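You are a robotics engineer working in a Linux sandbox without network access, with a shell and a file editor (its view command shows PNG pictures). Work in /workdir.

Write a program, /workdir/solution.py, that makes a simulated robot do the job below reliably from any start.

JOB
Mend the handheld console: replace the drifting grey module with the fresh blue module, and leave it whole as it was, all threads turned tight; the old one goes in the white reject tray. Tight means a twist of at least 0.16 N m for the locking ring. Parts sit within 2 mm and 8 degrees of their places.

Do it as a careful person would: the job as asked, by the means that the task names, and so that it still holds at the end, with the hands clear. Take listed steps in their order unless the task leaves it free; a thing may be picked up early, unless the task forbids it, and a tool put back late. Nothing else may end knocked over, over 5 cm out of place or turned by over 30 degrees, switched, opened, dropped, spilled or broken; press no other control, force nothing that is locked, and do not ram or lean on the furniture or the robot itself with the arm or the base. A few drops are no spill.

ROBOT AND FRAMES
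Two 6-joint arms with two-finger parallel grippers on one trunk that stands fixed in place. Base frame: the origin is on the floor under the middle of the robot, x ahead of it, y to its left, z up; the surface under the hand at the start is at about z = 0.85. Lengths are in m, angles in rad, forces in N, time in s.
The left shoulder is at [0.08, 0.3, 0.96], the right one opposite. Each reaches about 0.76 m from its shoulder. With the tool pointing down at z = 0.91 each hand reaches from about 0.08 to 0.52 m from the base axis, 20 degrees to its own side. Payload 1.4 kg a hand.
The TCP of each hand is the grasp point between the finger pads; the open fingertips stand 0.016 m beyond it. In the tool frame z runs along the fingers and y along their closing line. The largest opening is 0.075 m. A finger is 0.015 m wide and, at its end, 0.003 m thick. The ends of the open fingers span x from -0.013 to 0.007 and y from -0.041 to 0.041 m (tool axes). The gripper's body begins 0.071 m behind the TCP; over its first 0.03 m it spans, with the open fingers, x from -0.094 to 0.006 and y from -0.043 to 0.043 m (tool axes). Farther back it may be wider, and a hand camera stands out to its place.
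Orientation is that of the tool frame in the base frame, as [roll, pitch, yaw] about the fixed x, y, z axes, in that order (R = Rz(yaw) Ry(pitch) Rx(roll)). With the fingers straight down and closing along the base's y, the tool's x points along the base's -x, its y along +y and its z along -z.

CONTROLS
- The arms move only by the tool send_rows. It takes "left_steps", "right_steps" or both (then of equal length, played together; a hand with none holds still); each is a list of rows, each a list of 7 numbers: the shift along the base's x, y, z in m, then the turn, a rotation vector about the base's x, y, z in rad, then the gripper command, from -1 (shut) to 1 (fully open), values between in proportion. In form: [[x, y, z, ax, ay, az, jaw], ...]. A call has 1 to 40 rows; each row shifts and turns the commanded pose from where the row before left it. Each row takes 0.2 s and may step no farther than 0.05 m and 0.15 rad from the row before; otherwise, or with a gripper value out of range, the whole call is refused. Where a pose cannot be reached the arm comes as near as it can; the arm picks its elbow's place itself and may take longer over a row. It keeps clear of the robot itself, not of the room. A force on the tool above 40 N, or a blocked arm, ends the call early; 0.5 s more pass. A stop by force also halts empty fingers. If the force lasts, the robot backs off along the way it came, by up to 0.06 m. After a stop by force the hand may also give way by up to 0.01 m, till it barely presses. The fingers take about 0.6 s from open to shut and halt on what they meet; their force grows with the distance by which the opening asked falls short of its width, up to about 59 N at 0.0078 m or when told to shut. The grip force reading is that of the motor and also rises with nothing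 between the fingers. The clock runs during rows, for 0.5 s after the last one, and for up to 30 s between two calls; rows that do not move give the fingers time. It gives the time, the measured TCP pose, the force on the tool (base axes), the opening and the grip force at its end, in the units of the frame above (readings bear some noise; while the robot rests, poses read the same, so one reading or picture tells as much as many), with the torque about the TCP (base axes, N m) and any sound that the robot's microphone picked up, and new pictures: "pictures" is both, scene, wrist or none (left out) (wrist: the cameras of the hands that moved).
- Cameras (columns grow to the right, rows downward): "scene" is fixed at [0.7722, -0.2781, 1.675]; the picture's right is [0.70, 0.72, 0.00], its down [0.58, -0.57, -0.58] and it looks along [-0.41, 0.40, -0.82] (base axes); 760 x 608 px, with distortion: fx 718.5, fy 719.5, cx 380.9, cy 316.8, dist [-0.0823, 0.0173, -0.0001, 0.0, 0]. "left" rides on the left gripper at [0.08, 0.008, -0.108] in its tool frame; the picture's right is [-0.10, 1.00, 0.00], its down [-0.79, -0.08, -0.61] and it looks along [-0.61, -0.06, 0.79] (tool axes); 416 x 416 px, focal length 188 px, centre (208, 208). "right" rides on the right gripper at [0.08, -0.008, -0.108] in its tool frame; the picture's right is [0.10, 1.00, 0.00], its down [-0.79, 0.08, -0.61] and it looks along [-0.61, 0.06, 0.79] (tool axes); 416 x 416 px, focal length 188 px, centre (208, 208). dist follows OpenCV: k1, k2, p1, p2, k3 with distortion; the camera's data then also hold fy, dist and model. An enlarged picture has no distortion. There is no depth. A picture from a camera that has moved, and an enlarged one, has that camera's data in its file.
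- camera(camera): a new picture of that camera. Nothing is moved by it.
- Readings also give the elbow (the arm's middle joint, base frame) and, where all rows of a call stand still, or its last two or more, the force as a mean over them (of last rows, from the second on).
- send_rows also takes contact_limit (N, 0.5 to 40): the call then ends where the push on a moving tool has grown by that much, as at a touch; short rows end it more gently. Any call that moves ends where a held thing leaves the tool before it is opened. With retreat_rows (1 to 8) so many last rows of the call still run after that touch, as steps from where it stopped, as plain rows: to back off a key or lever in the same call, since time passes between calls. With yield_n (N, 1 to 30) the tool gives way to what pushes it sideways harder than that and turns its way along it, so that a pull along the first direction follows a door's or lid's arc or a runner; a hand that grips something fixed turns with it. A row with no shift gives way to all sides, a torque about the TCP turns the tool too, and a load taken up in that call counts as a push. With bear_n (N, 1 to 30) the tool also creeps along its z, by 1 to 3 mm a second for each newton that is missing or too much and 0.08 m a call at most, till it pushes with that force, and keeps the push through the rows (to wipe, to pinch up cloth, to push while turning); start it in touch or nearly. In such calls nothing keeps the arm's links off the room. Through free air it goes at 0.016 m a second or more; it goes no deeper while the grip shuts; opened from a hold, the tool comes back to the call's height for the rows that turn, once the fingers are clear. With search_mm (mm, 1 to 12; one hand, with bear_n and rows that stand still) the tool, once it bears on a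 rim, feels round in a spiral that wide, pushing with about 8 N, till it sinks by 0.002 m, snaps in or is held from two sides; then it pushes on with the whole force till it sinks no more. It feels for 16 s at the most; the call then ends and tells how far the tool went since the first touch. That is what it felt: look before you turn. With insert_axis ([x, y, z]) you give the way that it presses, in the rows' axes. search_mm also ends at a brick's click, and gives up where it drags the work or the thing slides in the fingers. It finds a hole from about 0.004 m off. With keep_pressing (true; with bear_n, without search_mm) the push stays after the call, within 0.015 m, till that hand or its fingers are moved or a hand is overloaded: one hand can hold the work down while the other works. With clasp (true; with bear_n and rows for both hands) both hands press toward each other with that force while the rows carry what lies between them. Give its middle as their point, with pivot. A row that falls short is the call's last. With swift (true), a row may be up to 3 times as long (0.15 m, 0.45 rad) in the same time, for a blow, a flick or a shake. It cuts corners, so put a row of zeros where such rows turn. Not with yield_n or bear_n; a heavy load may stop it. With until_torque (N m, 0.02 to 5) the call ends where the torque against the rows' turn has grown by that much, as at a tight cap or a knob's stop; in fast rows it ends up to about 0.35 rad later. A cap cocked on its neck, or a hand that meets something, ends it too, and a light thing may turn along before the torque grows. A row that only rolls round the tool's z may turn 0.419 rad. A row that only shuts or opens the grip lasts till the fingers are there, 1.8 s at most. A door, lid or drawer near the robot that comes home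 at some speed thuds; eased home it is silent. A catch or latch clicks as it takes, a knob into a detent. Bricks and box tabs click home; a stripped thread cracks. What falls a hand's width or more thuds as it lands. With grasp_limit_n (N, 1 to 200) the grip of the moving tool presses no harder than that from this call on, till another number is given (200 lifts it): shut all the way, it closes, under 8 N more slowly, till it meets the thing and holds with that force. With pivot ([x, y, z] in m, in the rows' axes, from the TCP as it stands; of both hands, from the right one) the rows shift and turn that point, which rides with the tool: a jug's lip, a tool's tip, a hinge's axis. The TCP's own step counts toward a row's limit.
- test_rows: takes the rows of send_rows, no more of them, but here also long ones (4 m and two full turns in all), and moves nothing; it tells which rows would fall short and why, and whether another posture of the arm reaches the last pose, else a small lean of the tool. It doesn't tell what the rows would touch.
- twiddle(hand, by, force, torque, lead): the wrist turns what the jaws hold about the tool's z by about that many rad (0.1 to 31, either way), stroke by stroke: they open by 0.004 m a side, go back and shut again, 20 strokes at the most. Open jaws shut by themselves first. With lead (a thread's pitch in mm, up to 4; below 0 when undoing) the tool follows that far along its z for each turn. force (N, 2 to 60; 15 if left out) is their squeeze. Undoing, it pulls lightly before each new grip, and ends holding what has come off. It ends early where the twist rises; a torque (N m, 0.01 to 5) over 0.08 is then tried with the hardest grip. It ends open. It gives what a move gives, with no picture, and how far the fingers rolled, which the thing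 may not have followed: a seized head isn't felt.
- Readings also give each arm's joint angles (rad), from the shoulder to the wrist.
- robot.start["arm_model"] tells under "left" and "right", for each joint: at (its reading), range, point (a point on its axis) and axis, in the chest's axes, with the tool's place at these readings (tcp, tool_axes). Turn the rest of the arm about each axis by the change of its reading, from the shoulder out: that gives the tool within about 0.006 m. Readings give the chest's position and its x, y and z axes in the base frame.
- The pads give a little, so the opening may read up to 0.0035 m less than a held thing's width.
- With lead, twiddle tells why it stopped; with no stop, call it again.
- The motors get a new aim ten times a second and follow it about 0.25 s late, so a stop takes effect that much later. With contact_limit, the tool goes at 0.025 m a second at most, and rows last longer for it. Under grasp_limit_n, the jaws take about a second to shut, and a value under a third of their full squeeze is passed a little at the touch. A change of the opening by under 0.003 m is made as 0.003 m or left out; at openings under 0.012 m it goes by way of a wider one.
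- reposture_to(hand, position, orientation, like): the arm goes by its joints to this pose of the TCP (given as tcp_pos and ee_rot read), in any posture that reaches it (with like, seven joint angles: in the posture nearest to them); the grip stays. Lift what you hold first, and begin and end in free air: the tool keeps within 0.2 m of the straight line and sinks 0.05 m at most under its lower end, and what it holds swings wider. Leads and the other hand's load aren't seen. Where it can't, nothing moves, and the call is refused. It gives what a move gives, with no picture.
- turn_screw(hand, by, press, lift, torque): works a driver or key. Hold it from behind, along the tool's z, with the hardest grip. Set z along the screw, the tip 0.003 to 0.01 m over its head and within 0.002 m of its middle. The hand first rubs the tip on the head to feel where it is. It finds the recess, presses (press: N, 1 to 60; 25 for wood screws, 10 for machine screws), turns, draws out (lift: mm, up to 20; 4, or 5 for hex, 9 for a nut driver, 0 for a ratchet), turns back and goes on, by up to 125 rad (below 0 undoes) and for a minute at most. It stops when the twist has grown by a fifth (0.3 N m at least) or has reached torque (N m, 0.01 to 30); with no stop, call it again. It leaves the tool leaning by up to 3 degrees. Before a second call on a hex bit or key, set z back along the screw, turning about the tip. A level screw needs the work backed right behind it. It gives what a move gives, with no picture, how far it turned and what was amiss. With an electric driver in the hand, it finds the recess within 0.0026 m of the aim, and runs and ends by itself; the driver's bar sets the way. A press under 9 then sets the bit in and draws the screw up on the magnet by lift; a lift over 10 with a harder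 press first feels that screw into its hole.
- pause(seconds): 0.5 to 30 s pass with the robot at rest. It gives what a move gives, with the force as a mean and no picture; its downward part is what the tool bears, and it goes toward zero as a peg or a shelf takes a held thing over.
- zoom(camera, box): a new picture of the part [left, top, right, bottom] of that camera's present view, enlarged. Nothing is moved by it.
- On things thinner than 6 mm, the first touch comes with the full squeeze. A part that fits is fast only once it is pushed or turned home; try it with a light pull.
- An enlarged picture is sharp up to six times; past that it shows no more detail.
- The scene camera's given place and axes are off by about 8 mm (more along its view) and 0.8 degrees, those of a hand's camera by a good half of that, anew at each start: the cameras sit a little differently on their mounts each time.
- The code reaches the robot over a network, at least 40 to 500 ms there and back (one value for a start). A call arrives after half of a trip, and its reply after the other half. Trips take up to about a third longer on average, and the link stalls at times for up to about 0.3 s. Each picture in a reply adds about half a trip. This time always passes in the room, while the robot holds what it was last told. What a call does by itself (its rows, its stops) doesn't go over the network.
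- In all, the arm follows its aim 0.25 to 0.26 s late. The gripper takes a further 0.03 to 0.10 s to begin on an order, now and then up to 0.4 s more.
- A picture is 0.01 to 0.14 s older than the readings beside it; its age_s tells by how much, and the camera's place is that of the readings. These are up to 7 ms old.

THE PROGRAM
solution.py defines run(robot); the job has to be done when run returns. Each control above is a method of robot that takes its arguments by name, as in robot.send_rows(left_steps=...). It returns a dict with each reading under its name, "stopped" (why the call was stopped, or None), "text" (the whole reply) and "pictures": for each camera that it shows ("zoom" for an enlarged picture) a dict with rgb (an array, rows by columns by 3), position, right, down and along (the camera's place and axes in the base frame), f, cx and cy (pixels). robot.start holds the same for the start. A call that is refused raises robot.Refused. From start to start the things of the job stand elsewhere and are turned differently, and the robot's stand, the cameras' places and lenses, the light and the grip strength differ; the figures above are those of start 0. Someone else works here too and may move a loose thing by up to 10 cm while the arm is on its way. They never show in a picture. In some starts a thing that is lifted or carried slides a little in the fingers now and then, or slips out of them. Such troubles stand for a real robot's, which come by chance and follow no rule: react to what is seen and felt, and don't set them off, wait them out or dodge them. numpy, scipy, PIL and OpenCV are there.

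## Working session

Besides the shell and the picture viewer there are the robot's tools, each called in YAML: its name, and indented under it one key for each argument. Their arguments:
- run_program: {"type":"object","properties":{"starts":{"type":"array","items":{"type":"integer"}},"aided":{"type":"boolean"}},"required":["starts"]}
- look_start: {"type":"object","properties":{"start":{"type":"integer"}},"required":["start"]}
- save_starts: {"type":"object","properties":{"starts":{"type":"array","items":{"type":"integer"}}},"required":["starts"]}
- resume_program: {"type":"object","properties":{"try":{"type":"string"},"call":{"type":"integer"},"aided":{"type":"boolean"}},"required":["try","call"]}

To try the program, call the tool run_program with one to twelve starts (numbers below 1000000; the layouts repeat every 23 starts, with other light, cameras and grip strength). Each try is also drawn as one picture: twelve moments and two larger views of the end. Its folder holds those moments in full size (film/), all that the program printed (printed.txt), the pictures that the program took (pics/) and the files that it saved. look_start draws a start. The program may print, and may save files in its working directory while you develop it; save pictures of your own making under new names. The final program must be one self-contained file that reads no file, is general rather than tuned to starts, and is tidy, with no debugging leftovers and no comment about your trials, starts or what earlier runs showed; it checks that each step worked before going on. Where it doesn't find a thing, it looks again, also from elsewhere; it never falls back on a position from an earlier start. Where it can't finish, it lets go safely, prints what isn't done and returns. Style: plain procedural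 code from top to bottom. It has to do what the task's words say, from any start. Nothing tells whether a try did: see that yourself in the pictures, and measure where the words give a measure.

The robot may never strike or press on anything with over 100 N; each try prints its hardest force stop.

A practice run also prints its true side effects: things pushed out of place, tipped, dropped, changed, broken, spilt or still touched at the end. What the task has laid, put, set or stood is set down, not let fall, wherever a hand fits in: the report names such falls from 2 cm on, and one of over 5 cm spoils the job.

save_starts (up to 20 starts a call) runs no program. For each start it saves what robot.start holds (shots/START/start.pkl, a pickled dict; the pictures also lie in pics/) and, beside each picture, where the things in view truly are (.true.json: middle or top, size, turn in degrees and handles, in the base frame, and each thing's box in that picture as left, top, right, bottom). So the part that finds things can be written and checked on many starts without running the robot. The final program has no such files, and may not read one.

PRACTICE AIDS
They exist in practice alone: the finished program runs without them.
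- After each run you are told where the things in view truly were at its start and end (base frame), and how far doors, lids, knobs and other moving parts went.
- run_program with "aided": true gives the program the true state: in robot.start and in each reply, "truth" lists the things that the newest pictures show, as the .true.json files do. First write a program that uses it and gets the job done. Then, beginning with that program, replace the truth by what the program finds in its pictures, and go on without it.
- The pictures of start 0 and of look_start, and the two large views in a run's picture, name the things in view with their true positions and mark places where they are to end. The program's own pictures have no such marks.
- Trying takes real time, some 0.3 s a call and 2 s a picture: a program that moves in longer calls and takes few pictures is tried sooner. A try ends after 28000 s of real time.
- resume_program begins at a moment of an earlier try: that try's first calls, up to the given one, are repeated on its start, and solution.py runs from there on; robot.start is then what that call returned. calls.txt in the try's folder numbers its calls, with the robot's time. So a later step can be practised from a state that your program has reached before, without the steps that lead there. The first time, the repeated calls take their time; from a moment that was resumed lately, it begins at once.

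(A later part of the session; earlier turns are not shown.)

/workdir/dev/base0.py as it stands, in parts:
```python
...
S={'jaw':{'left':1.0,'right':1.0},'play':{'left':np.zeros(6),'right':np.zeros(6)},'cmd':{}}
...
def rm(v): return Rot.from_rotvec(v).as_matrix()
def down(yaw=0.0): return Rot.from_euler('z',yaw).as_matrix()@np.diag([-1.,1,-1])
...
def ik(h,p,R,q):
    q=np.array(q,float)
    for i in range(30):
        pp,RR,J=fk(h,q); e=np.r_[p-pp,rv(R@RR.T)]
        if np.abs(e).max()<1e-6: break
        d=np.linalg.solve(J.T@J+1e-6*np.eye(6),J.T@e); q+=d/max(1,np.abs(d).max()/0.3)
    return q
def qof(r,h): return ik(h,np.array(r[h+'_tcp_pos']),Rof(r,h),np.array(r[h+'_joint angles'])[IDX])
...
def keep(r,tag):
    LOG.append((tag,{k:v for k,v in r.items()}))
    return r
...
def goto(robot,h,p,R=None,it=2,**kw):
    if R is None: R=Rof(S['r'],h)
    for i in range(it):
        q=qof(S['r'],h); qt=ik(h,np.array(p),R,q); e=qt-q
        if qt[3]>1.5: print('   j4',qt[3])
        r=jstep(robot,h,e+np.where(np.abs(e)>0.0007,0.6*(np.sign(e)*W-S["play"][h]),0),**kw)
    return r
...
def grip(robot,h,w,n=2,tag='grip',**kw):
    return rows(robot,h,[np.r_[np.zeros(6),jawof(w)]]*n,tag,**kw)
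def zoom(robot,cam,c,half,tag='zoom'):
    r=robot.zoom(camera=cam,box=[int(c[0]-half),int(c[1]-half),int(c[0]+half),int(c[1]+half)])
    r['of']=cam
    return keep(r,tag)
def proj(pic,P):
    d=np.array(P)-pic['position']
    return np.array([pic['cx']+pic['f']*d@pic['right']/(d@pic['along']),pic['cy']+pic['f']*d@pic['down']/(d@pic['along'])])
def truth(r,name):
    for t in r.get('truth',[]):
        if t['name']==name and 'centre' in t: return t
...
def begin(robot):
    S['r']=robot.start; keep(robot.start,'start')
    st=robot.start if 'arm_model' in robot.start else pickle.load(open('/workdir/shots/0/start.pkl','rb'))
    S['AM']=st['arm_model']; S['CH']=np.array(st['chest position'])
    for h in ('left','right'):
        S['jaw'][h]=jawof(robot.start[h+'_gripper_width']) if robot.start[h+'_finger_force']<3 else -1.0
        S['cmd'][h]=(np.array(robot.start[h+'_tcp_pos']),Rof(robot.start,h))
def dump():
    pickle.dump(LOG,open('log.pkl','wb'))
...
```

View /tmp/p.png

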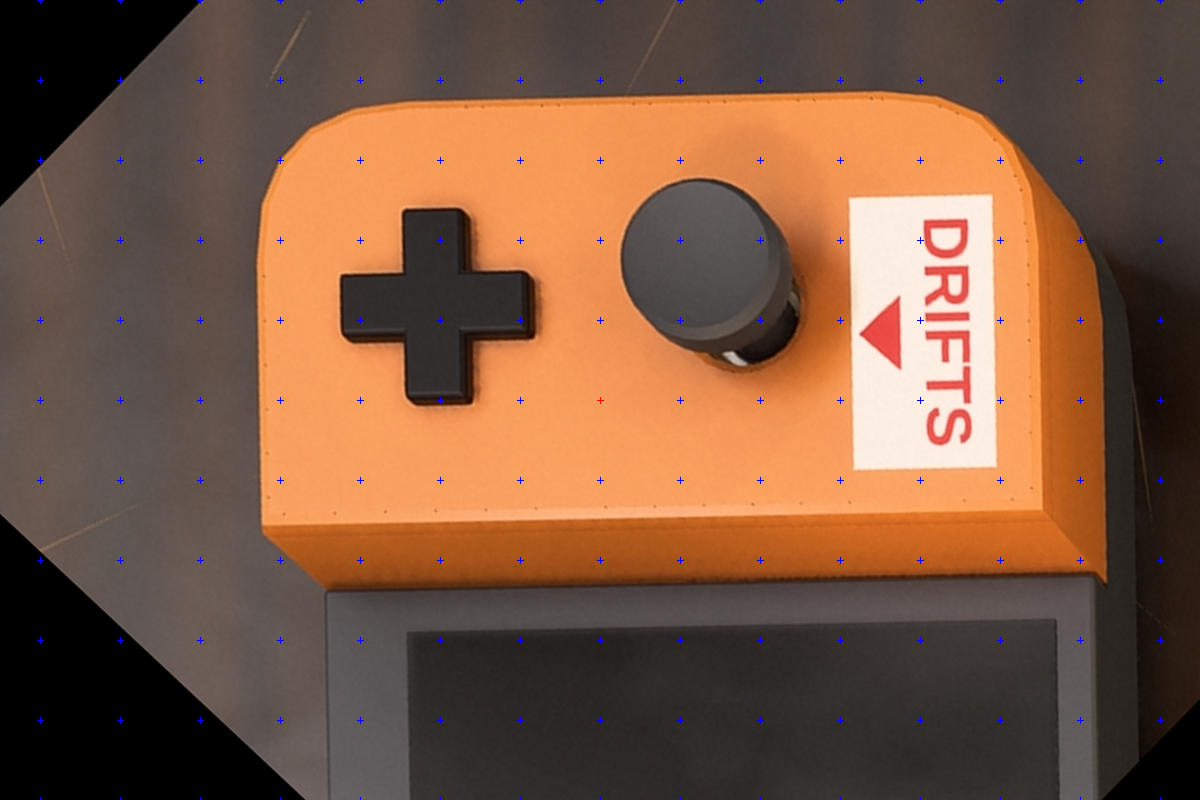

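```bash
cd /workdir; cat > dev/fit.py <<'E'
import numpy as np, cv2
from scipy.ndimage import map_coordinates
from scipy.spatial.transform import Rotation as Rot
MM=0.001
def rotmat(v): return Rot.from_rotvec(v).as_matrix()
def rotvec(R): return Rot.from_matrix(R).as_rotvec()
def frame(p,R=np.eye(3)):
    T=np.eye(4); T[:3,:3]=R; T[:3,3]=p; return T
inv=np.linalg.inv
def apply(T,P): return np.asarray(P)@T[:3,:3].T+T[:3,3]
def nudge(T,d): return T@frame(d[:3],rotmat(d[3:]))
def gap(A,B):
    D=inv(A)@B; return np.r_[D[:3,3],rotvec(D[:3,:3])]
def camera_frame(pic):
    u,_,vt=np.linalg.svd(np.c_[pic['right'],pic['down'],pic['along']])
    return frame(pic['position'],u@vt)
def pixels(pic,P):
    return P[...,:2]/np.maximum(P[...,2:],0.01)*pic['f']+[pic['cx'],pic['cy']]
def prism(*levels):
    return np.vstack([np.c_[np.asarray(o,float),np.full(len(o),z)] for o,z in levels])*MM
def rect(x0,x1,y0,y1): return [(x0,y0),(x1,y0),(x1,y1),(x0,y1)]
def circle(r,x=0,y=0,n=48):
    a=np.arange(n)*2*np.pi/n
    return np.c_[x+r*np.cos(a),y+r*np.sin(a)]
def grip_outline(hx,y0,y1,r,n=5):
    a=np.linspace(0,np.pi/2,n+1)
    arc=np.c_[hx-r+r*np.cos(a),y1-r+r*np.sin(a)]
    return np.vstack([[(-hx,y0),(hx,y0)],arc,arc[::-1]*[-1,1]])
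def score(pic,name):
    key='_'+name
    if key not in pic:
        a=cv2.GaussianBlur(pic['rgb'].astype(np.float32),(0,0),0.7)
        r,g,b=a[...,0],a[...,1],a[...,2]
        s=r+g+b+40
        pic[key]={'orange':lambda:(r-b)/s*2.5,'green':lambda:(2*g-r-b)/s*2.5,'blue':lambda:(b-r)/s*2.5,
          'gold':lambda:(r+g-2*b)/s*1.5,'dark':lambda:-s/500,'white':lambda:b/150,'light':lambda:s/500}[name]()
    return pic[key]
def outline(pic,P):
    u=pixels(pic,P).astype(np.float32)
    i=cv2.convexHull(u,returnPoints=False)[:,0]
    return i,u[i].astype(float)
def inside(poly,u,margin):
    e=np.roll(poly,-1,0)-poly; L=np.linalg.norm(e,axis=1); ok=L>1e-6
    n=np.c_[e[ok,1],-e[ok,0]]/L[ok,None]
    return (((u[:,None]-poly[ok])*n).sum(-1)<margin).all(1)
def edges(pic,T,model,reach,blocks=(),gap_px=5):
    """returns list of (k,i,j,t,u_meas,n,strength)"""
    H,Wd=pic['rgb'].shape[:2]
    outl=[outline(pic,apply(T,s['v'])) for s in model]
    out=[]
    for k,s in enumerate(model):
        if not s.get('c'): continue
        idx,poly=outl[k]
        e=np.roll(poly,-1,0)-poly; L=np.linalg.norm(e,axis=1); cum=np.r_[0,np.cumsum(L)]
        if cum[-1]<8: continue
        at=np.arange(gap_px/2,cum[-1],max(gap_px,cum[-1]/600))
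        m=np.searchsorted(cum,at,'right')-1; t=(at-cum[m])/L[m]
        u=poly[m]+e[m]*t[:,None]; n=np.c_[e[m,1],-e[m,0]]/L[m,None]
        i,j=idx[m],np.roll(idx,-1)[m]
        ok=(u[:,0]>3)&(u[:,0]<Wd-3)&(u[:,1]>3)&(u[:,1]<H-3)
        if 'use' in s: ok&=s['use'](s['v'][i]*(1-t[:,None])+s['v'][j]*t[:,None])
        for o in s.get('hid',()): ok&=~inside(outl[o][1],u,2.0)
        for b in blocks: ok&=~inside(b,u,3.0)
        if not ok.any(): continue
        u,n,i,j,t=u[ok],n[ok],i[ok],j[ok],t[ok]
        d=np.arange(-np.ceil(reach)-2,np.ceil(reach)+2.01,0.5)
        tang=np.c_[-n[:,1],n[:,0]]
        pts=u[:,None,None]+d[None,:,None,None]*n[:,None,None]+np.array([-1.5,0,1.5])[None,None,:,None]*tang[:,None,None]
        prof=map_coordinates(score(pic,s['c']),[pts[...,1]-0.5,pts[...,0]-0.5],order=1,mode='nearest').mean(2)
        g=(prof[:,:-4]-prof[:,4:])*s.get('s',1); dd=d[2:-2]
        peak=(g[:,1:-1]>=g[:,:-2])&(g[:,1:-1]>g[:,2:])
        val=np.where(peak,np.minimum(g[:,1:-1],0.35)*np.exp(-0.7*(dd[1:-1]/reach)**2),0)
        b=val.argmax(1)+1; r=np.arange(len(b))
        g0,g1,g2=g[r,b-1],g[r,b],g[r,b+1]
        off=dd[b]+0.25*(g0-g2)/np.minimum(g0-2*g1+g2,-1e-9)
        st=np.where(val.max(1)>0,g1,0)
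        out.append((k,i,j,t,u+np.clip(off,-reach-1,reach+1)[:,None]*n,n,st))
    return out
def fit(shots,T,model,sig,reach=(12,6,3,2),blocks=lambda pic:(),T0=None):
    """shots: pictures from one camera; T: part in camera frame"""
    T0=T if T0 is None else T0
    for rc in reach:
        rowsP,rowsU,rowsN,rowsS,rowsF=[],[],[],[],[]
        for pic in shots:
            for k,i,j,t,u,n,st in edges(pic,T,model,rc,blocks(pic)):
                v=model[k]['v']
                rowsP.append(v[i]*(1-t[:,None])+v[j]*t[:,None]); rowsU.append((u-[pic['cx'],pic['cy']])/pic['f']); rowsN.append(n); rowsS.append(st); rowsF.append(np.full(len(t),pic['f']))
        if not rowsP: return T,0,None
        P,U,N,St,F=map(np.concatenate,(rowsP,rowsU,rowsN,rowsS,rowsF))
        good=np.clip((St-0.03)/0.08,0,1)
        for it in range(4):
            Q=apply(T,P); x=Q[:,:2]/Q[:,2:]
            res=((U-x)*N).sum(1)*F
            a=(np.c_[N,-(x*N).sum(1)]*(F/Q[:,2])[:,None])@T[:3,:3]
            J=np.c_[a,np.cross(P,a)]
            c=max(rc*(0.7 if it<2 else 0.35),0.8)
            w=good/(1+(res/c)**2)**2/(c*2)**2
            A=(J*w[:,None]).T@J; Pr=np.diag(1/np.asarray(sig)**2)
            T=nudge(T,np.linalg.solve(A+Pr,J.T@(w*res)+Pr@gap(T,T0)))
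    q=np.mean((good>0.3)&(np.abs(res)<1.5))
    return T,q,A
def draw(pic,T,model,blocks=(),scale=2,reach=3):
    im=cv2.resize(pic['rgb'][:,:,::-1],None,fx=scale,fy=scale,interpolation=cv2.INTER_CUBIC)
    for b in blocks: cv2.polylines(im,[np.round(b*scale*16-8).astype(np.int32)],True,(255,255,0),1,cv2.LINE_AA,4)
    for k,i,j,t,u,n,st in edges(pic,T,model,reach,blocks):
        v=model[k]['v']; m=pixels(pic,apply(T,v[i]*(1-t[:,None])+v[j]*t[:,None]))
        for a,b,s in zip(m,u,st):
            ok=s>0.05 and np.linalg.norm(a-b)<1.5
            cv2.circle(im,tuple(np.round(a*scale*16-8).astype(int).tolist()),16,(0,255,0) if ok else (255,0,255),-1,cv2.LINE_AA,4)
    return im
def tile(ims,cols=3,path='/tmp/p.png'):
    h=max(i.shape[0] for i in ims); w=max(i.shape[1] for i in ims)
    ims=[np.pad(i,((0,h-i.shape[0]),(0,w-i.shape[1]),(0,0))) for i in ims]
    while len(ims)%cols: ims.append(np.zeros_like(ims[0]))
    cv2.imwrite(path,np.vstack([np.hstack(ims[i:i+cols]) for i in range(0,len(ims),cols)]))
def bundle(views,make,par,free,rounds=(3,2,2),pose_sig=None):
    """views: list of dict(shots,T,blocks). refine shape parameters"""
    from scipy.optimize import least_squares
    par=dict(par)
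    for rc in rounds:
        model=make(par); E=[]
        for v in views:
            mm=v.get('make',make)(par)
            v['T'],v['q'],_=fit(v['shots'],v['T'],mm,[.01]*3+[.2]*3,reach=(rc,rc),blocks=v.get('blocks',lambda p:()))
            E.append([(pic,edges(pic,v['T'],mm,rc,v.get('blocks',lambda p:())(pic))) for pic in v['shots']])
        def resv(vi,T,par):
            mm=views[vi].get('make',make)(par); o=[]
            for pic,ee in E[vi]:
                for k,i,j,t,u,n,st in ee:
                    vv=mm[k]['v']; m=pixels(pic,apply(T,vv[i]*(1-t[:,None])+vv[j]*t[:,None]))
                    o.append(((u-m)*n).sum(1)*np.clip((st-0.03)/0.08,0,1))
            return np.concatenate(o)
        for it in range(3):
            A=np.eye(len(free))*0.5; b=np.zeros(len(free)); keep=[]; allr=[]
            for vi,v in enumerate(views):
                r=resv(vi,v['T'],par); w=1/(1+(r/1.0)**2)**2; allr.append(r[r!=0])
                Jp=np.array([(resv(vi,nudge(v['T'],np.eye(6)[i]*1e-6),par)-r)/1e-6 for i in range(6)]).T
                Js=np.array([(resv(vi,v['T'],{**par,k:par[k]+1e-3})-r)/1e-3 for k in free]).T
                App=(Jp*w[:,None]).T@Jp+np.diag(1/np.array(v.get('sig',[.01]*3+[.2]*3))**2); Aps=(Jp*w[:,None]).T@Js; bp=Jp.T@(w*r)
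                A+=(Js*w[:,None]).T@Js-Aps.T@np.linalg.solve(App,Aps); b+=Js.T@(w*r)-Aps.T@np.linalg.solve(App,bp)
                keep.append((App,Aps,bp))
            ds=-np.linalg.solve(A,b)
            for k,d in zip(free,ds): par[k]+=d
            for v,(App,Aps,bp) in zip(views,keep): v['T']=nudge(v['T'],-np.linalg.solve(App,bp+Aps@ds))
        r=np.concatenate(allr); print('rc',rc,'median|r|',np.median(np.abs(r)).round(3),'q',np.round([v['q'] for v in views],2))
    sd=np.sqrt(np.diag(np.linalg.inv(A)))
    print({k:(round(par[k],2),round(float(s),2)) for k,s in zip(free,sd)}.__repr__().replace('np.float64',''))
    return par
E
cat > dev/e2.py <<'E'
def run(robot):
    begin(robot)
    rng=np.random.default_rng(int(robot.start['pictures']['scene']['position'][0]*1e4)%1000+1000)
    con=np.array(truth(robot.start,'console grip cover')['centre'])
    for h in ('left','right'):
        c=con if h=='left' else con+[0,-0.182,0]
        home=np.array(robot.start[h+'_tcp_pos'])+[0,0,0.05]
        goto(robot,h,home,down(),it=1)
        n=0
        for yaw in ([0,0.5,1.0,1.5,1.5,1.0,0.5,0,-0.5,-1,-1.5,-1.9,-0.7] if h=='left' else [0,-0.7,-1.4]):
            for tries in range(200):
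                Rt=rm(rng.normal(0,0.12,3)*[1,1,0])@down(yaw)
                pt=c+[0,0,0.062]+rng.uniform(-1,1,3)*[0.025,0.025,0.012]
                q=ik(h,pt,Rt,qof(S['r'],h))
                if q[3]<1.46 and abs(q[5])<2.0: break
            else: continue
            r=goto(robot,h,pt,Rt,it=1,jaw=1,pictures='wrist')
            u=proj(r['pictures'][h],c+[0,0,0.008])
            zoom(robot,h,np.clip(u,75,341),75)
        yaw=1.5 if h=='left' else -1.5
        goto(robot,h,c+[-0.005,0.012*np.sign(yaw),0.05],down(yaw),it=2)
        for w in (0.075,0.05,0.025,0.0):
            r=grip(robot,h,w,pictures='wrist')
            for s in ((-1,1) if w>0.03 else (0,)):
                zoom(robot,h,(208+s*w*680,205),35)
        grip(robot,h,0.075)
        goto(robot,h,home,down(),it=1)
    dump()
E
cat dev/base0.py dev/e2.py > solution.py
```

```text
(no output)
```

run_program:
  starts: [0,23,5,16]
  aided: true

```text
start 0: the program ran to its end; ended at 67 s after 62 calls; force stops 0; side effects: none; picture: runs/014_start0/film.png
truly, at the start (base frame, m): fresh blue module middle [0.521, 0.292, 0.861], turned 77.0 degrees; console grip cover middle [0.42, 0.111, 0.874], turned -90.0 degrees; console thumb cap middle [0.432, 0.111, 0.887], turned -90.0 degrees; white reject tray top [0.41, -0.185, 0.854], turned -90.0 degrees; spares tray middle [0.41, 0.225, 0.853], turned -90.0 degrees; white reject tray middle [0.41, -0.185, 0.853], turned -90.0 degrees; rubber stamp middle [0.615, 0.335, 0.889], turned -90.0 degrees; board brush middle [0.595, -0.2, 0.867], turned -10.0 degrees; repair ticket middle [0.587, 0.45, 0.85], turned -90.0 degrees; sponge middle [0.6, 0.17, 0.866]; handheld console middle [0.42, 0.02, 0.873], turned -90.0 degrees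; ink pad middle [0.7, 0.445, 0.858], turned -90.0 degrees; flux-stained main board middle [0.613, -0.05, 0.854], turned -90.0 degrees; scrap tray middle [0.72, 0.25, 0.867], turned -90.0 degrees; worn joystick module middle [0.723, 0.272, 0.863], turned -90.0 degrees; new joystick module middle [0.696, 0.16, 0.863], turned -90.0 degrees
truly, at the end (base frame, m): fresh blue module middle [0.521, 0.292, 0.861], turned 77.0 degrees; console grip cover middle [0.42, 0.111, 0.874], turned -90.0 degrees; console thumb cap middle [0.432, 0.111, 0.887], turned -90.0 degrees; white reject tray top [0.41, -0.185, 0.854], turned -90.0 degrees; spares tray middle [0.41, 0.225, 0.853], turned -90.0 degrees; white reject tray middle [0.41, -0.185, 0.853], turned -90.0 degrees; rubber stamp middle [0.615, 0.335, 0.889], turned -90.0 degrees; board brush middle [0.595, -0.2, 0.867], turned -10.0 degrees; sponge middle [0.6, 0.17, 0.866]; repair ticket middle [0.587, 0.45, 0.85], turned -90.0 degrees; handheld console middle [0.42, 0.02, 0.873], turned -90.0 degrees; ink pad middle [0.7, 0.445, 0.858], turned -90.0 degrees; scrap tray middle [0.72, 0.25, 0.867], turned -90.0 degrees; worn joystick module middle [0.723, 0.272, 0.863], turned -90.0 degrees; flux-stained main board middle [0.613, -0.05, 0.854], turned -90.0 degrees; new joystick module middle [0.696, 0.16, 0.863], turned -90.0 degrees
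 0.06] w 0.075 g 0.0
 l t=28.3 p [0.4466 0.1295 0.9207] e [  0.82  -0.74 -40.59] F [3.3, -2.2, 1.0] T [0.02, -0.03, -0.06] w 0.075 g 0.1
 l t=32.6 p [0.4132 0.1258 0.9267] e [-0.01  0.16 86.61] F [4.9, -0.4, 0.3] T [0.0, 0.07, 0.0] w 0.075 g 0.1
 l t=33.7 p [0.4154 0.1227 0.928 ] e [-0.57 -0.36 85.81] F [-2.0, 1.7, -0.4] T [0.05, 0.02, 0.04] w 0.075 g 0.1
grip l t=34.8 p [0.4154 0.1227 0.9281] e [-0.57 -0.36 85.81] F [-3.18, 1.68, -0.69] T [-0.02, 0.02, 0.01] w 0.075 g 0.1
grip l t=36.6 p [0.4154 0.1227 0.9281] e [-0.58 -0.36 85.69] F [-2.31, 1.05, -0.25] T [0.02, -0.02, 0.06] w 0.0499 g 0.1
grip l t=38.3 p [0.4154 0.1227 0.9281] e [-0.58 -0.36 85.69] F [-2.81, 1.11, -0.36] T [0.03, 0.01, 0.08] w 0.0251 g 0.1
grip l t=39.9 p [0.4154 0.1227 0.9281] e [-0.58 -0.36 85.58] F [-2.84, 1.05, -0.46] T [0.01, 0.01, 0.03] w 0.0 g 45.5
grip l t=41.9 p [0.4153 0.1226 0.9282] e [-0.58 -0.36 85.4 ] F [-2.37, 1.01, -0.58] T [-0.01, 0.0, 0.02] w 0.075 g 0.0
 l t=44.9 p [0.3984 0.2991 0.9323] e [-0.09  0.34  0.26] F [1.3, -0.2, -0.1] T [0.0, 0.02, 0.0] w 0.075 g 0.1
 r t=46.2 p [ 0.3974 -0.301   0.9337] e [ 0.21  0.4  -0.03] F [-0.6, 0.0, -0.7] T [0.06, -0.05, 0.03] w 0.075 g 0.1
 r t=48.9 p [ 0.4022 -0.0869  0.9415] e [2.27 0.12 0.09] F [-8.0, -3.7, -2.4] T [-0.02, -0.02, 0.01] w 0.075 g 0.1
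 r t=51.2 p [ 0.4233 -0.0707  0.935 ] e [  1.48 -12.7  -39.99] F [3.8, 2.5, 0.7] T [0.02, 0.02, 0.0] w 0.075 g 0.0
 r t=53.6 p [ 0.4056 -0.0691  0.9293] e [ -4.86 -12.29 -79.99] F [0.8, -0.3, -0.5] T [0.02, -0.01, 0.02] w 0.075 g 0.0
 r t=55.1 p [ 0.4153 -0.0811  0.9215] e [  0.1    0.07 -85.81] F [3.1, 1.7, 1.2] T [-0.04, 0.02, 0.01] w 0.075 g 0.0
 r t=56.4 p [ 0.4146 -0.0829  0.925 ] e [ -0.38  -0.08 -85.81] F [5.6, 2.6, -0.8] T [-0.02, 0.03, 0.04] w 0.075 g 0.0
grip r t=57.5 p [ 0.4148 -0.0832  0.9253] e [ -0.34  -0.03 -85.81] F [1.6, 1.1, -0.47] T [-0.01, 0.03, 0.0] w 0.075 g 0.1
grip r t=59.2 p [ 0.415  -0.0831  0.9255] e [ -0.25  -0.12 -85.81] F [2.84, 1.75, -0.34] T [0.01, 0.02, -0.03] w 0.0499 g 0.0
grip r t=61.0 p [ 0.4151 -0.0831  0.926 ] e [ -0.25  -0.12 -85.81] F [2.62, 1.77, -0.03] T [-0.03, 0.02, -0.01] w 0.0251 g 0.0
grip r t=62.6 p [ 0.4152 -0.0831  0.926 ] e [ -0.25  -0.12 -85.81] F [2.47, 1.38, -0.5] T [0.0, 0.03, 0.03] w 0.0 g 45.3
grip r t=64.3 p [ 0.4152 -0.0832  0.9261] e [ -0.25  -0.12 -85.81] F [2.77, 1.53, -0.31] T [0.02, 0.07, 0.0] w 0.075 g 0.1
 r t=67.4 p [ 0.3987 -0.3021  0.9331] e [ 0.09 -0.46 -0.09] F [7.3, 0.6, 0.2] T [-0.01, 0.03, -0.03] w 0.075 g 0.2

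start 23: the program ran to its end; ended at 59 s after 62 calls; force stops 0; side effects: none; picture: runs/014_start23/film.png
truly, at the start (base frame, m): fresh blue module middle [0.521, 0.292, 0.861], turned 77.0 degrees; console grip cover middle [0.42, 0.111, 0.874], turned -90.0 degrees; console thumb cap middle [0.432, 0.111, 0.887], turned -90.0 degrees; white reject tray top [0.41, -0.185, 0.854], turned -90.0 degrees; spares tray middle [0.41, 0.225, 0.853], turned -90.0 degrees; white reject tray middle [0.41, -0.185, 0.853], turned -90.0 degrees; board brush middle [0.595, -0.2, 0.867], turned -10.0 degrees; rubber stamp middle [0.615, 0.335, 0.889], turned -90.0 degrees; sponge middle [0.6, 0.17, 0.866]; repair ticket middle [0.587, 0.45, 0.85], turned -90.0 degrees; handheld console middle [0.42, 0.02, 0.873], turned -90.0 degrees; ink pad middle [0.7, 0.445, 0.858], turned -90.0 degrees; flux-stained main board middle [0.613, -0.05, 0.854], turned -90.0 degrees; scrap tray middle [0.72, 0.25, 0.867], turned -90.0 degrees; new joystick module middle [0.696, 0.16, 0.863], turned -90.0 degrees; worn joystick module middle [0.723, 0.233, 0.863], turned -50.0 degrees
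truly, at the end (base frame, m): fresh blue module middle [0.521, 0.292, 0.861], turned 77.0 degrees; console grip cover middle [0.42, 0.111, 0.874], turned -90.0 degrees; console thumb cap middle [0.432, 0.111, 0.887], turned -90.0 degrees; white reject tray top [0.41, -0.185, 0.854], turned -90.0 degrees; spares tray middle [0.41, 0.225, 0.853], turned -90.0 degrees; white reject tray middle [0.41, -0.185, 0.853], turned -90.0 degrees; rubber stamp middle [0.615, 0.335, 0.889], turned -90.0 degrees; board brush middle [0.595, -0.2, 0.867], turned -10.0 degrees; sponge middle [0.6, 0.17, 0.866]; handheld console middle [0.42, 0.02, 0.873], turned -90.0 degrees; ink pad middle [0.7, 0.445, 0.858], turned -90.0 degrees; scrap tray middle [0.72, 0.25, 0.867], turned -90.0 degrees; flux-stained main board middle [0.613, -0.05, 0.854], turned -90.0 degrees; worn joystick module middle [0.723, 0.272, 0.863], turned -90.0 degrees; new joystick module middle [0.696, 0.16, 0.863], turned -90.0 degrees; worn joystick module middle [0.723, 0.233, 0.863], turned -50.0 degrees
0
 l t=24.6 p [0.3989 0.1127 0.9308] e [ -4.78  -2.04 -40.46] F [2.6, -1.4, 0.0] T [0.03, -0.01, -0.03] w 0.075 g 0.1
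 l t=28.7 p [0.415  0.1239 0.9275] e [-0.71 -0.49 85.98] F [3.0, -1.9, 0.6] T [0.0, 0.04, -0.02] w 0.075 g 0.0
 l t=29.7 p [0.4134 0.1223 0.9273] e [-0.25 -0.06 86.21] F [-3.3, 1.8, -1.0] T [0.0, -0.03, 0.01] w 0.075 g 0.0
grip l t=30.6 p [0.4135 0.1223 0.9273] e [-0.25 -0.06 86.21] F [-3.53, 1.06, -0.74] T [-0.01, -0.06, 0.04] w 0.075 g 0.1
grip l t=32.0 p [0.414  0.1219 0.9264] e [ 0.17  0.15 86.21] F [-3.84, 2.07, -1.18] T [0.01, 0.0, -0.03] w 0.0501 g 0.0
grip l t=33.5 p [0.4141 0.1216 0.9265] e [ 0.07  0.07 86.21] F [-1.15, 0.7, -0.25] T [0.02, 0.0, -0.05] w 0.0249 g 0.1
grip l t=34.8 p [0.4142 0.1215 0.9266] e [-0.06  0.21 86.21] F [-1.66, 0.68, -0.21] T [0.03, 0.0, -0.03] w 0.0 g 45.4
grip l t=36.2 p [0.4142 0.1213 0.9266] e [-0.01  0.16 86.21] F [-0.15, 0.39, 0.21] T [0.0, 0.01, -0.04] w 0.075 g 0.1
 l t=39.2 p [0.4002 0.2988 0.9356] e [ 0.38 -0.23  0.02] F [5.7, -0.7, 1.9] T [-0.02, 0.03, 0.06] w 0.075 g 0.1
 r t=40.4 p [ 0.3968 -0.2979  0.9316] e [-0.09  0.4   0.03] F [-0.5, -0.1, -2.2] T [0.05, 0.0, 0.03] w 0.075 g 0.1
 r t=42.8 p [ 0.4408 -0.0905  0.9344] e [12.58  0.52 -0.02] F [-9.4, -3.7, -2.2] T [-0.01, 0.0, 0.04] w 0.075 g 0.0
 r t=44.9 p [ 0.4294 -0.0638  0.9421] e [ 10.05   8.44 -39.86] F [4.7, 1.5, 0.5] T [-0.02, -0.03, 0.0] w 0.075 g 0.1
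 r t=47.0 p [ 0.4296 -0.0713  0.925 ] e [  3.27  -1.2  -80.2 ] F [3.8, 1.3, 0.9] T [-0.01, 0.05, 0.01] w 0.075 g 0.0
 r t=48.1 p [ 0.4145 -0.0836  0.9246] e [ -0.06  -0.21 -86.09] F [3.6, 0.6, -0.4] T [-0.02, 0.01, -0.01] w 0.075 g 0.1
 r t=49.1 p [ 0.4134 -0.0824  0.9247] e [  0.05   0.39 -86.09] F [-4.6, -1.0, -1.8] T [-0.01, -0.02, 0.01] w 0.075 g 0.0
grip r t=50.1 p [ 0.4135 -0.0824  0.9249] e [  0.05   0.39 -86.09] F [-2.57, -0.73, -1.4] T [-0.03, -0.02, -0.01] w 0.075 g 0.0
grip r t=51.5 p [ 0.4146 -0.0819  0.9267] e [  0.33   0.3  -86.09] F [-3.65, -1.76, -1.15] T [0.0, -0.06, 0.03] w 0.0501 g 0.0
grip r t=52.9 p [ 0.4147 -0.0819  0.9268] e [  0.37   0.25 -86.09] F [-2.16, -0.42, -0.33] T [0.02, 0.03, -0.01] w 0.0249 g 0.1
grip r t=54.2 p [ 0.4148 -0.0819  0.9268] e [  0.37   0.25 -86.09] F [-1.77, -0.45, -0.79] T [0.0, 0.02, 0.04] w 0.0 g 45.2
grip r t=56.0 p [ 0.415  -0.0817  0.9268] e [  0.47   0.17 -85.98] F [0.43, 0.24, 0.52] T [-0.02, 0.0, -0.01] w 0.075 g 0.1
 r t=58.9 p [ 0.3943 -0.2976  0.931 ] e [-0.38  1.6   0.21] F [1.7, 0.5, -0.2] T [0.05, 0.01, -0.03] w 0.075 g 0.1

start 5: the program ran to its end; ended at 65 s after 62 calls; force stops 0; side effects: none; picture: runs/014_start5/film.png
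truly, at the start (base frame, m): fresh blue module middle [0.453, 0.316, 0.861], turned -101.0 degrees; console grip cover middle [0.42, 0.111, 0.874], turned -90.0 degrees; console thumb cap middle [0.432, 0.111, 0.887], turned -90.0 degrees; white reject tray top [0.41, -0.185, 0.854], turned -90.0 degrees; spares tray middle [0.41, 0.225, 0.853], turned -90.0 degrees; white reject tray middle [0.41, -0.185, 0.853], turned -90.0 degrees; rubber stamp middle [0.615, 0.335, 0.889], turned -90.0 degrees; board brush middle [0.595, -0.2, 0.867], turned -10.0 degrees; sponge middle [0.6, 0.17, 0.866]; handheld console middle [0.42, 0.02, 0.873], turned -90.0 degrees; flux-stained main board middle [0.613, -0.05, 0.854], turned -90.0 degrees; board tray middle [0.655, -0.05, 0.856], turned -90.0 degrees; new joystick module middle [0.696, 0.084, 0.863], turned -90.0 degrees; parts tray middle [0.72, 0.12, 0.861], turned -90.0 degrees; new thumb cap middle [0.742, 0.16, 0.861], turned -90.0 degrees; new thumb cap middle [0.742, 0.122, 0.861], turned -90.0 degrees
truly, at the end (base frame, m): fresh blue module middle [0.453, 0.316, 0.861], turned -101.0 degrees; console grip cover middle [0.42, 0.111, 0.874], turned -90.0 degrees; console thumb cap middle [0.432, 0.111, 0.887], turned -90.0 degrees; white reject tray top [0.41, -0.185, 0.854], turned -90.0 degrees; spares tray middle [0.41, 0.225, 0.853], turned -90.0 degrees; white reject tray middle [0.41, -0.185, 0.853], turned -90.0 degrees; rubber stamp middle [0.615, 0.335, 0.889], turned -90.0 degrees; board brush middle [0.595, -0.2, 0.867], turned -10.0 degrees; sponge middle [0.6, 0.17, 0.866]; handheld console middle [0.42, 0.02, 0.873], turned -90.0 degrees; ink pad middle [0.7, 0.445, 0.858], turned -90.0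 degrees; scrap tray middle [0.72, 0.25, 0.867], turned -90.0 degrees; worn joystick module middle [0.723, 0.272, 0.863], turned -90.0 degrees; new joystick module middle [0.696, 0.16, 0.863], turned -90.0 degrees; worn joystick module middle [0.723, 0.233, 0.863], turned -50.0 degrees; flux-stained main board middle [0.613, -0.05, 0.854], turned -90.0 degrees
.0
 l t=27.4 p [0.4097 0.1123 0.9436] e [ 17.99 -10.76 -39.37] F [1.2, 0.0, 0.5] T [0.0, 0.13, -0.04] w 0.075 g 0.0
 l t=31.7 p [0.413  0.1243 0.9207] e [ 1.03  0.52 85.58] F [3.2, -1.4, 1.0] T [0.08, 0.03, -0.04] w 0.075 g 0.1
 l t=32.7 p [0.414  0.1231 0.9231] e [ 0.25  0.06 85.81] F [2.5, -1.1, -0.4] T [0.01, 0.03, -0.06] w 0.075 g 0.1
grip l t=33.8 p [0.414  0.1231 0.9231] e [ 0.25  0.06 85.81] F [2.32, -0.88, -0.5] T [0.02, 0.01, -0.03] w 0.075 g 0.0
grip l t=35.4 p [0.4141 0.1227 0.9234] e [-0.11  0.07 85.92] F [3.84, -1.37, 0.78] T [0.02, -0.02, -0.03] w 0.0499 g 0.1
grip l t=37.0 p [0.4139 0.1228 0.9234] e [-0.01  0.16 86.03] F [0.73, -0.15, -0.68] T [0.0, -0.04, -0.03] w 0.0251 g 0.0
grip l t=38.5 p [0.4138 0.1229 0.9234] e [-0.01  0.16 86.09] F [0.08, -0.05, -0.73] T [0.03, -0.07, -0.02] w 0.0 g 45.5
grip l t=40.3 p [0.4136 0.1229 0.9235] e [ 0.08  0.25 86.21] F [1.15, -0.28, -0.56] T [0.04, 0.02, -0.01] w 0.0748 g 0.1
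 l t=43.4 p [0.403  0.299  0.9388] e [ 0.38 -1.09  0.27] F [-1.3, -0.2, -0.2] T [-0.05, 0.03, 0.05] w 0.0748 g 0.0
 r t=44.6 p [ 0.3966 -0.3033  0.9327] e [-0.09  0.23 -0.09] F [-1.9, 0.6, -2.8] T [-0.05, -0.03, -0.04] w 0.075 g 0.1
 r t=47.2 p [ 0.425  -0.0557  0.9337] e [ 13.35 -11.59   0.3 ] F [-3.0, -3.0, -2.1] T [-0.01, 0.04, 0.02] w 0.075 g 0.1
 r t=49.5 p [ 0.4078 -0.0707  0.9213] e [  6.62  -3.62 -40.24] F [5.5, 2.9, 0.0] T [0.08, 0.0, 0.06] w 0.075 g 0.1
 r t=51.8 p [ 0.4212 -0.051   0.946 ] e [ -0.36   1.28 -80.3 ] F [-0.6, -0.3, 0.1] T [-0.05, -0.01, 0.04] w 0.075 g 0.0
 r t=53.2 p [ 0.4138 -0.082   0.9196] e [ -0.27   0.69 -85.8 ] F [6.5, 3.6, 1.1] T [-0.02, 0.03, 0.0] w 0.075 g 0.0
 r t=54.2 p [ 0.4141 -0.083   0.924 ] e [ -0.44   0.23 -86.03] F [-0.6, 0.5, -1.5] T [0.05, 0.01, 0.0] w 0.075 g 0.1
grip r t=55.3 p [ 0.4142 -0.083   0.9241] e [ -0.44   0.23 -86.03] F [-0.32, 0.23, -1.55] T [0.07, 0.02, 0.0] w 0.075 g 0.1
grip r t=56.9 p [ 0.4144 -0.0828  0.9243] e [ -0.26   0.24 -86.09] F [0.96, 0.48, -1.0] T [0.03, -0.02, 0.0] w 0.0499 g 0.1
grip r t=58.5 p [ 0.4149 -0.0831  0.9247] e [ -0.17   0.15 -86.03] F [0.14, 0.41, -1.11] T [0.04, 0.03, -0.01] w 0.0251 g 0.1
grip r t=60.0 p [ 0.4152 -0.0831  0.9251] e [  0.01   0.16 -85.98] F [1.88, 1.2, -0.62] T [-0.01, 0.01, -0.02] w 0.0 g 45.5
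grip r t=61.9 p [ 0.416  -0.0828  0.9271] e [  0.16   0.02 -86.09] F [1.7, 0.89, -0.13] T [0.02, 0.01, 0.01] w 0.075 g 0.0
 r t=64.9 p [ 0.3941 -0.3037  0.9323] e [-0.49  0.52  0.04] F [3.5, 0.2, 0.6] T [-0.02, 0.04, -0.02] w 0.075 g 0.0

start 16: the program ran to its end; ended at 76 s after 62 calls; force stops 0; side effects: none; picture: runs/014_start16/film.png
truly, at the start (base frame, m): fresh blue module middle [0.336, 0.139, 0.861], turned -115.0 degrees; console grip cover middle [0.42, 0.111, 0.874], turned -90.0 degrees; console thumb cap middle [0.432, 0.111, 0.887], turned -90.0 degrees; white reject tray top [0.41, -0.185, 0.854], turned -90.0 degrees; spares tray middle [0.41, 0.225, 0.853], turned -90.0 degrees; white reject tray middle [0.41, -0.185, 0.853], turned -90.0 degrees; rubber stamp middle [0.615, 0.335, 0.889], turned -90.0 degrees; board brush middle [0.595, -0.2, 0.867], turned -10.0 degrees; repair ticket middle [0.587, 0.45, 0.85], turned -90.0 degrees; sponge middle [0.6, 0.17, 0.866]; handheld console middle [0.42, 0.02, 0.873], turned -90.0 degrees; ink pad middle [0.7, 0.445, 0.858], turned -90.0 degrees; scrap tray middle [0.72, 0.25, 0.867], turned -90.0 degrees; flux-stained main board middle [0.613, -0.05, 0.854], turned -90.0 degrees; worn joystick module middle [0.723, 0.272, 0.863], turned -90.0 degrees; new joystick module middle [0.696, 0.16, 0.863], turned -90.0 degrees
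truly, at the end (base frame, m): fresh blue module middle [0.336, 0.139, 0.861], turned -115.0 degrees; console grip cover middle [0.42, 0.111, 0.874], turned -90.0 degrees; console thumb cap middle [0.432, 0.111, 0.887], turned -90.0 degrees; white reject tray top [0.41, -0.185, 0.854], turned -90.0 degrees; spares tray middle [0.41, 0.225, 0.853], turned -90.0 degrees; white reject tray middle [0.41, -0.185, 0.853], turned -90.0 degrees; rubber stamp middle [0.615, 0.335, 0.889], turned -90.0 degrees; board brush middle [0.595, -0.2, 0.867], turned -10.0 degrees; sponge middle [0.6, 0.17, 0.866]; repair ticket middle [0.587, 0.45, 0.85], turned -90.0 degrees; handheld console middle [0.42, 0.02, 0.873], turned -90.0 degrees; ink pad middle [0.7, 0.445, 0.858], turned -90.0 degrees; scrap tray middle [0.72, 0.25, 0.867], turned -90.0 degrees; worn joystick module middle [0.723, 0.272, 0.863], turned -90.0 degrees; flux-stained main board middle [0.613, -0.05, 0.854], turned -90.0 degrees; new joystick module middle [0.696, 0.16, 0.863], turned -90.0 degrees
.1 p [0.4304 0.0866 0.9476] e [ -3.69  -5.06 -40.25] F [-2.4, 1.1, -0.1] T [0.07, 0.0, -0.03] w 0.075 g 0.0
 l t=36.8 p [0.4142 0.1232 0.9215] e [ 0.43  0.06 85.81] F [4.7, -3.2, 0.7] T [0.05, 0.02, 0.03] w 0.075 g 0.0
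 l t=38.0 p [0.4145 0.1227 0.9239] e [-0.01  0.16 85.86] F [1.2, -0.5, -1.5] T [0.05, -0.03, -0.06] w 0.075 g 0.0
grip l t=39.1 p [0.4146 0.1227 0.924 ] e [-0.01  0.16 85.86] F [0.59, 0.09, -1.38] T [-0.01, 0.02, -0.05] w 0.075 g 0.0
grip l t=41.4 p [0.4149 0.1228 0.9247] e [-0.06  0.21 85.98] F [0.07, -0.53, -1.02] T [0.02, 0.0, -0.01] w 0.0501 g 0.1
grip l t=43.6 p [0.4151 0.1232 0.9251] e [-0.24  0.2  86.09] F [1.82, -0.98, -0.41] T [0.04, -0.02, -0.03] w 0.0249 g 0.0
grip l t=45.5 p [0.4152 0.123  0.9252] e [-0.24  0.2  86.09] F [0.29, -0.39, -1.08] T [0.02, -0.02, -0.01] w 0.0 g 46.2
grip l t=47.7 p [0.4156 0.1223 0.9264] e [-0.28  0.34 86.21] F [-0.57, 0.14, -1.19] T [-0.03, -0.02, 0.0] w 0.0748 g 0.0
 l t=50.8 p [0.399  0.3039 0.9346] e [ 0.38 -0.4   0.09] F [7.2, -0.3, 1.5] T [-0.04, -0.03, 0.05] w 0.0748 g 0.1
 r t=52.2 p [ 0.3959 -0.3028  0.9336] e [-0.26  0.17 -0.02] F [0.1, -0.1, -1.6] T [-0.05, -0.01, -0.01] w 0.075 g 0.1
 r t=54.8 p [ 0.4137 -0.0832  0.928 ] e [ 3.3  -3.09  0.29] F [-3.7, -2.6, -2.0] T [-0.02, -0.02, 0.02] w 0.075 g 0.0
 r t=57.5 p [ 0.408  -0.063   0.9317] e [ -1.34   2.23 -40.28] F [-2.7, -1.8, 0.0] T [-0.01, -0.03, 0.02] w 0.075 g 0.1
 r t=60.1 p [ 0.4134 -0.0668  0.925 ] e [  0.39  -3.26 -80.13] F [3.6, 1.3, 0.5] T [0.0, 0.03, 0.02] w 0.075 g 0.1
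 r t=61.8 p [ 0.4132 -0.0835  0.9231] e [ -0.57   0.1  -85.86] F [2.3, 1.5, 0.7] T [-0.01, -0.03, 0.04] w 0.075 g 0.1
 r t=63.0 p [ 0.4144 -0.0832  0.9232] e [ -0.25   0.06 -85.86] F [0.3, 0.3, -0.9] T [-0.05, 0.02, 0.05] w 0.075 g 0.0
grip r t=64.2 p [ 0.4144 -0.0832  0.9232] e [ -0.25   0.06 -85.86] F [0.2, 0.49, -1.18] T [-0.03, -0.03, 0.03] w 0.075 g 0.0
grip r t=66.4 p [ 0.4148 -0.0829  0.9232] e [ -0.06  -0.12 -85.92] F [1.08, 0.84, -0.45] T [-0.04, -0.01, -0.01] w 0.0501 g 0.1
grip r t=68.7 p [ 0.4158 -0.0826  0.9237] e [  0.17  -0.15 -86.03] F [2.47, 1.57, 0.16] T [-0.05, 0.03, 0.04] w 0.0249 g 0.0
grip r t=70.5 p [ 0.4154 -0.0828  0.9237] e [  0.07  -0.07 -86.03] F [0.51, 0.43, -0.66] T [-0.06, -0.02, 0.07] w 0.0 g 46.0
grip r t=72.6 p [ 0.4159 -0.0826  0.9239] e [  0.34  -0.15 -86.03] F [1.42, 1.14, -0.49] T [-0.05, 0.0, 0.01] w 0.075 g 0.1
 r t=75.8 p [ 0.396  -0.3001  0.9355] e [ 0.21  0.57 -0.44] F [0.7, 1.3, 0.0] T [-0.03, -0.05, -0.01] w 0.075 g 0.0
```

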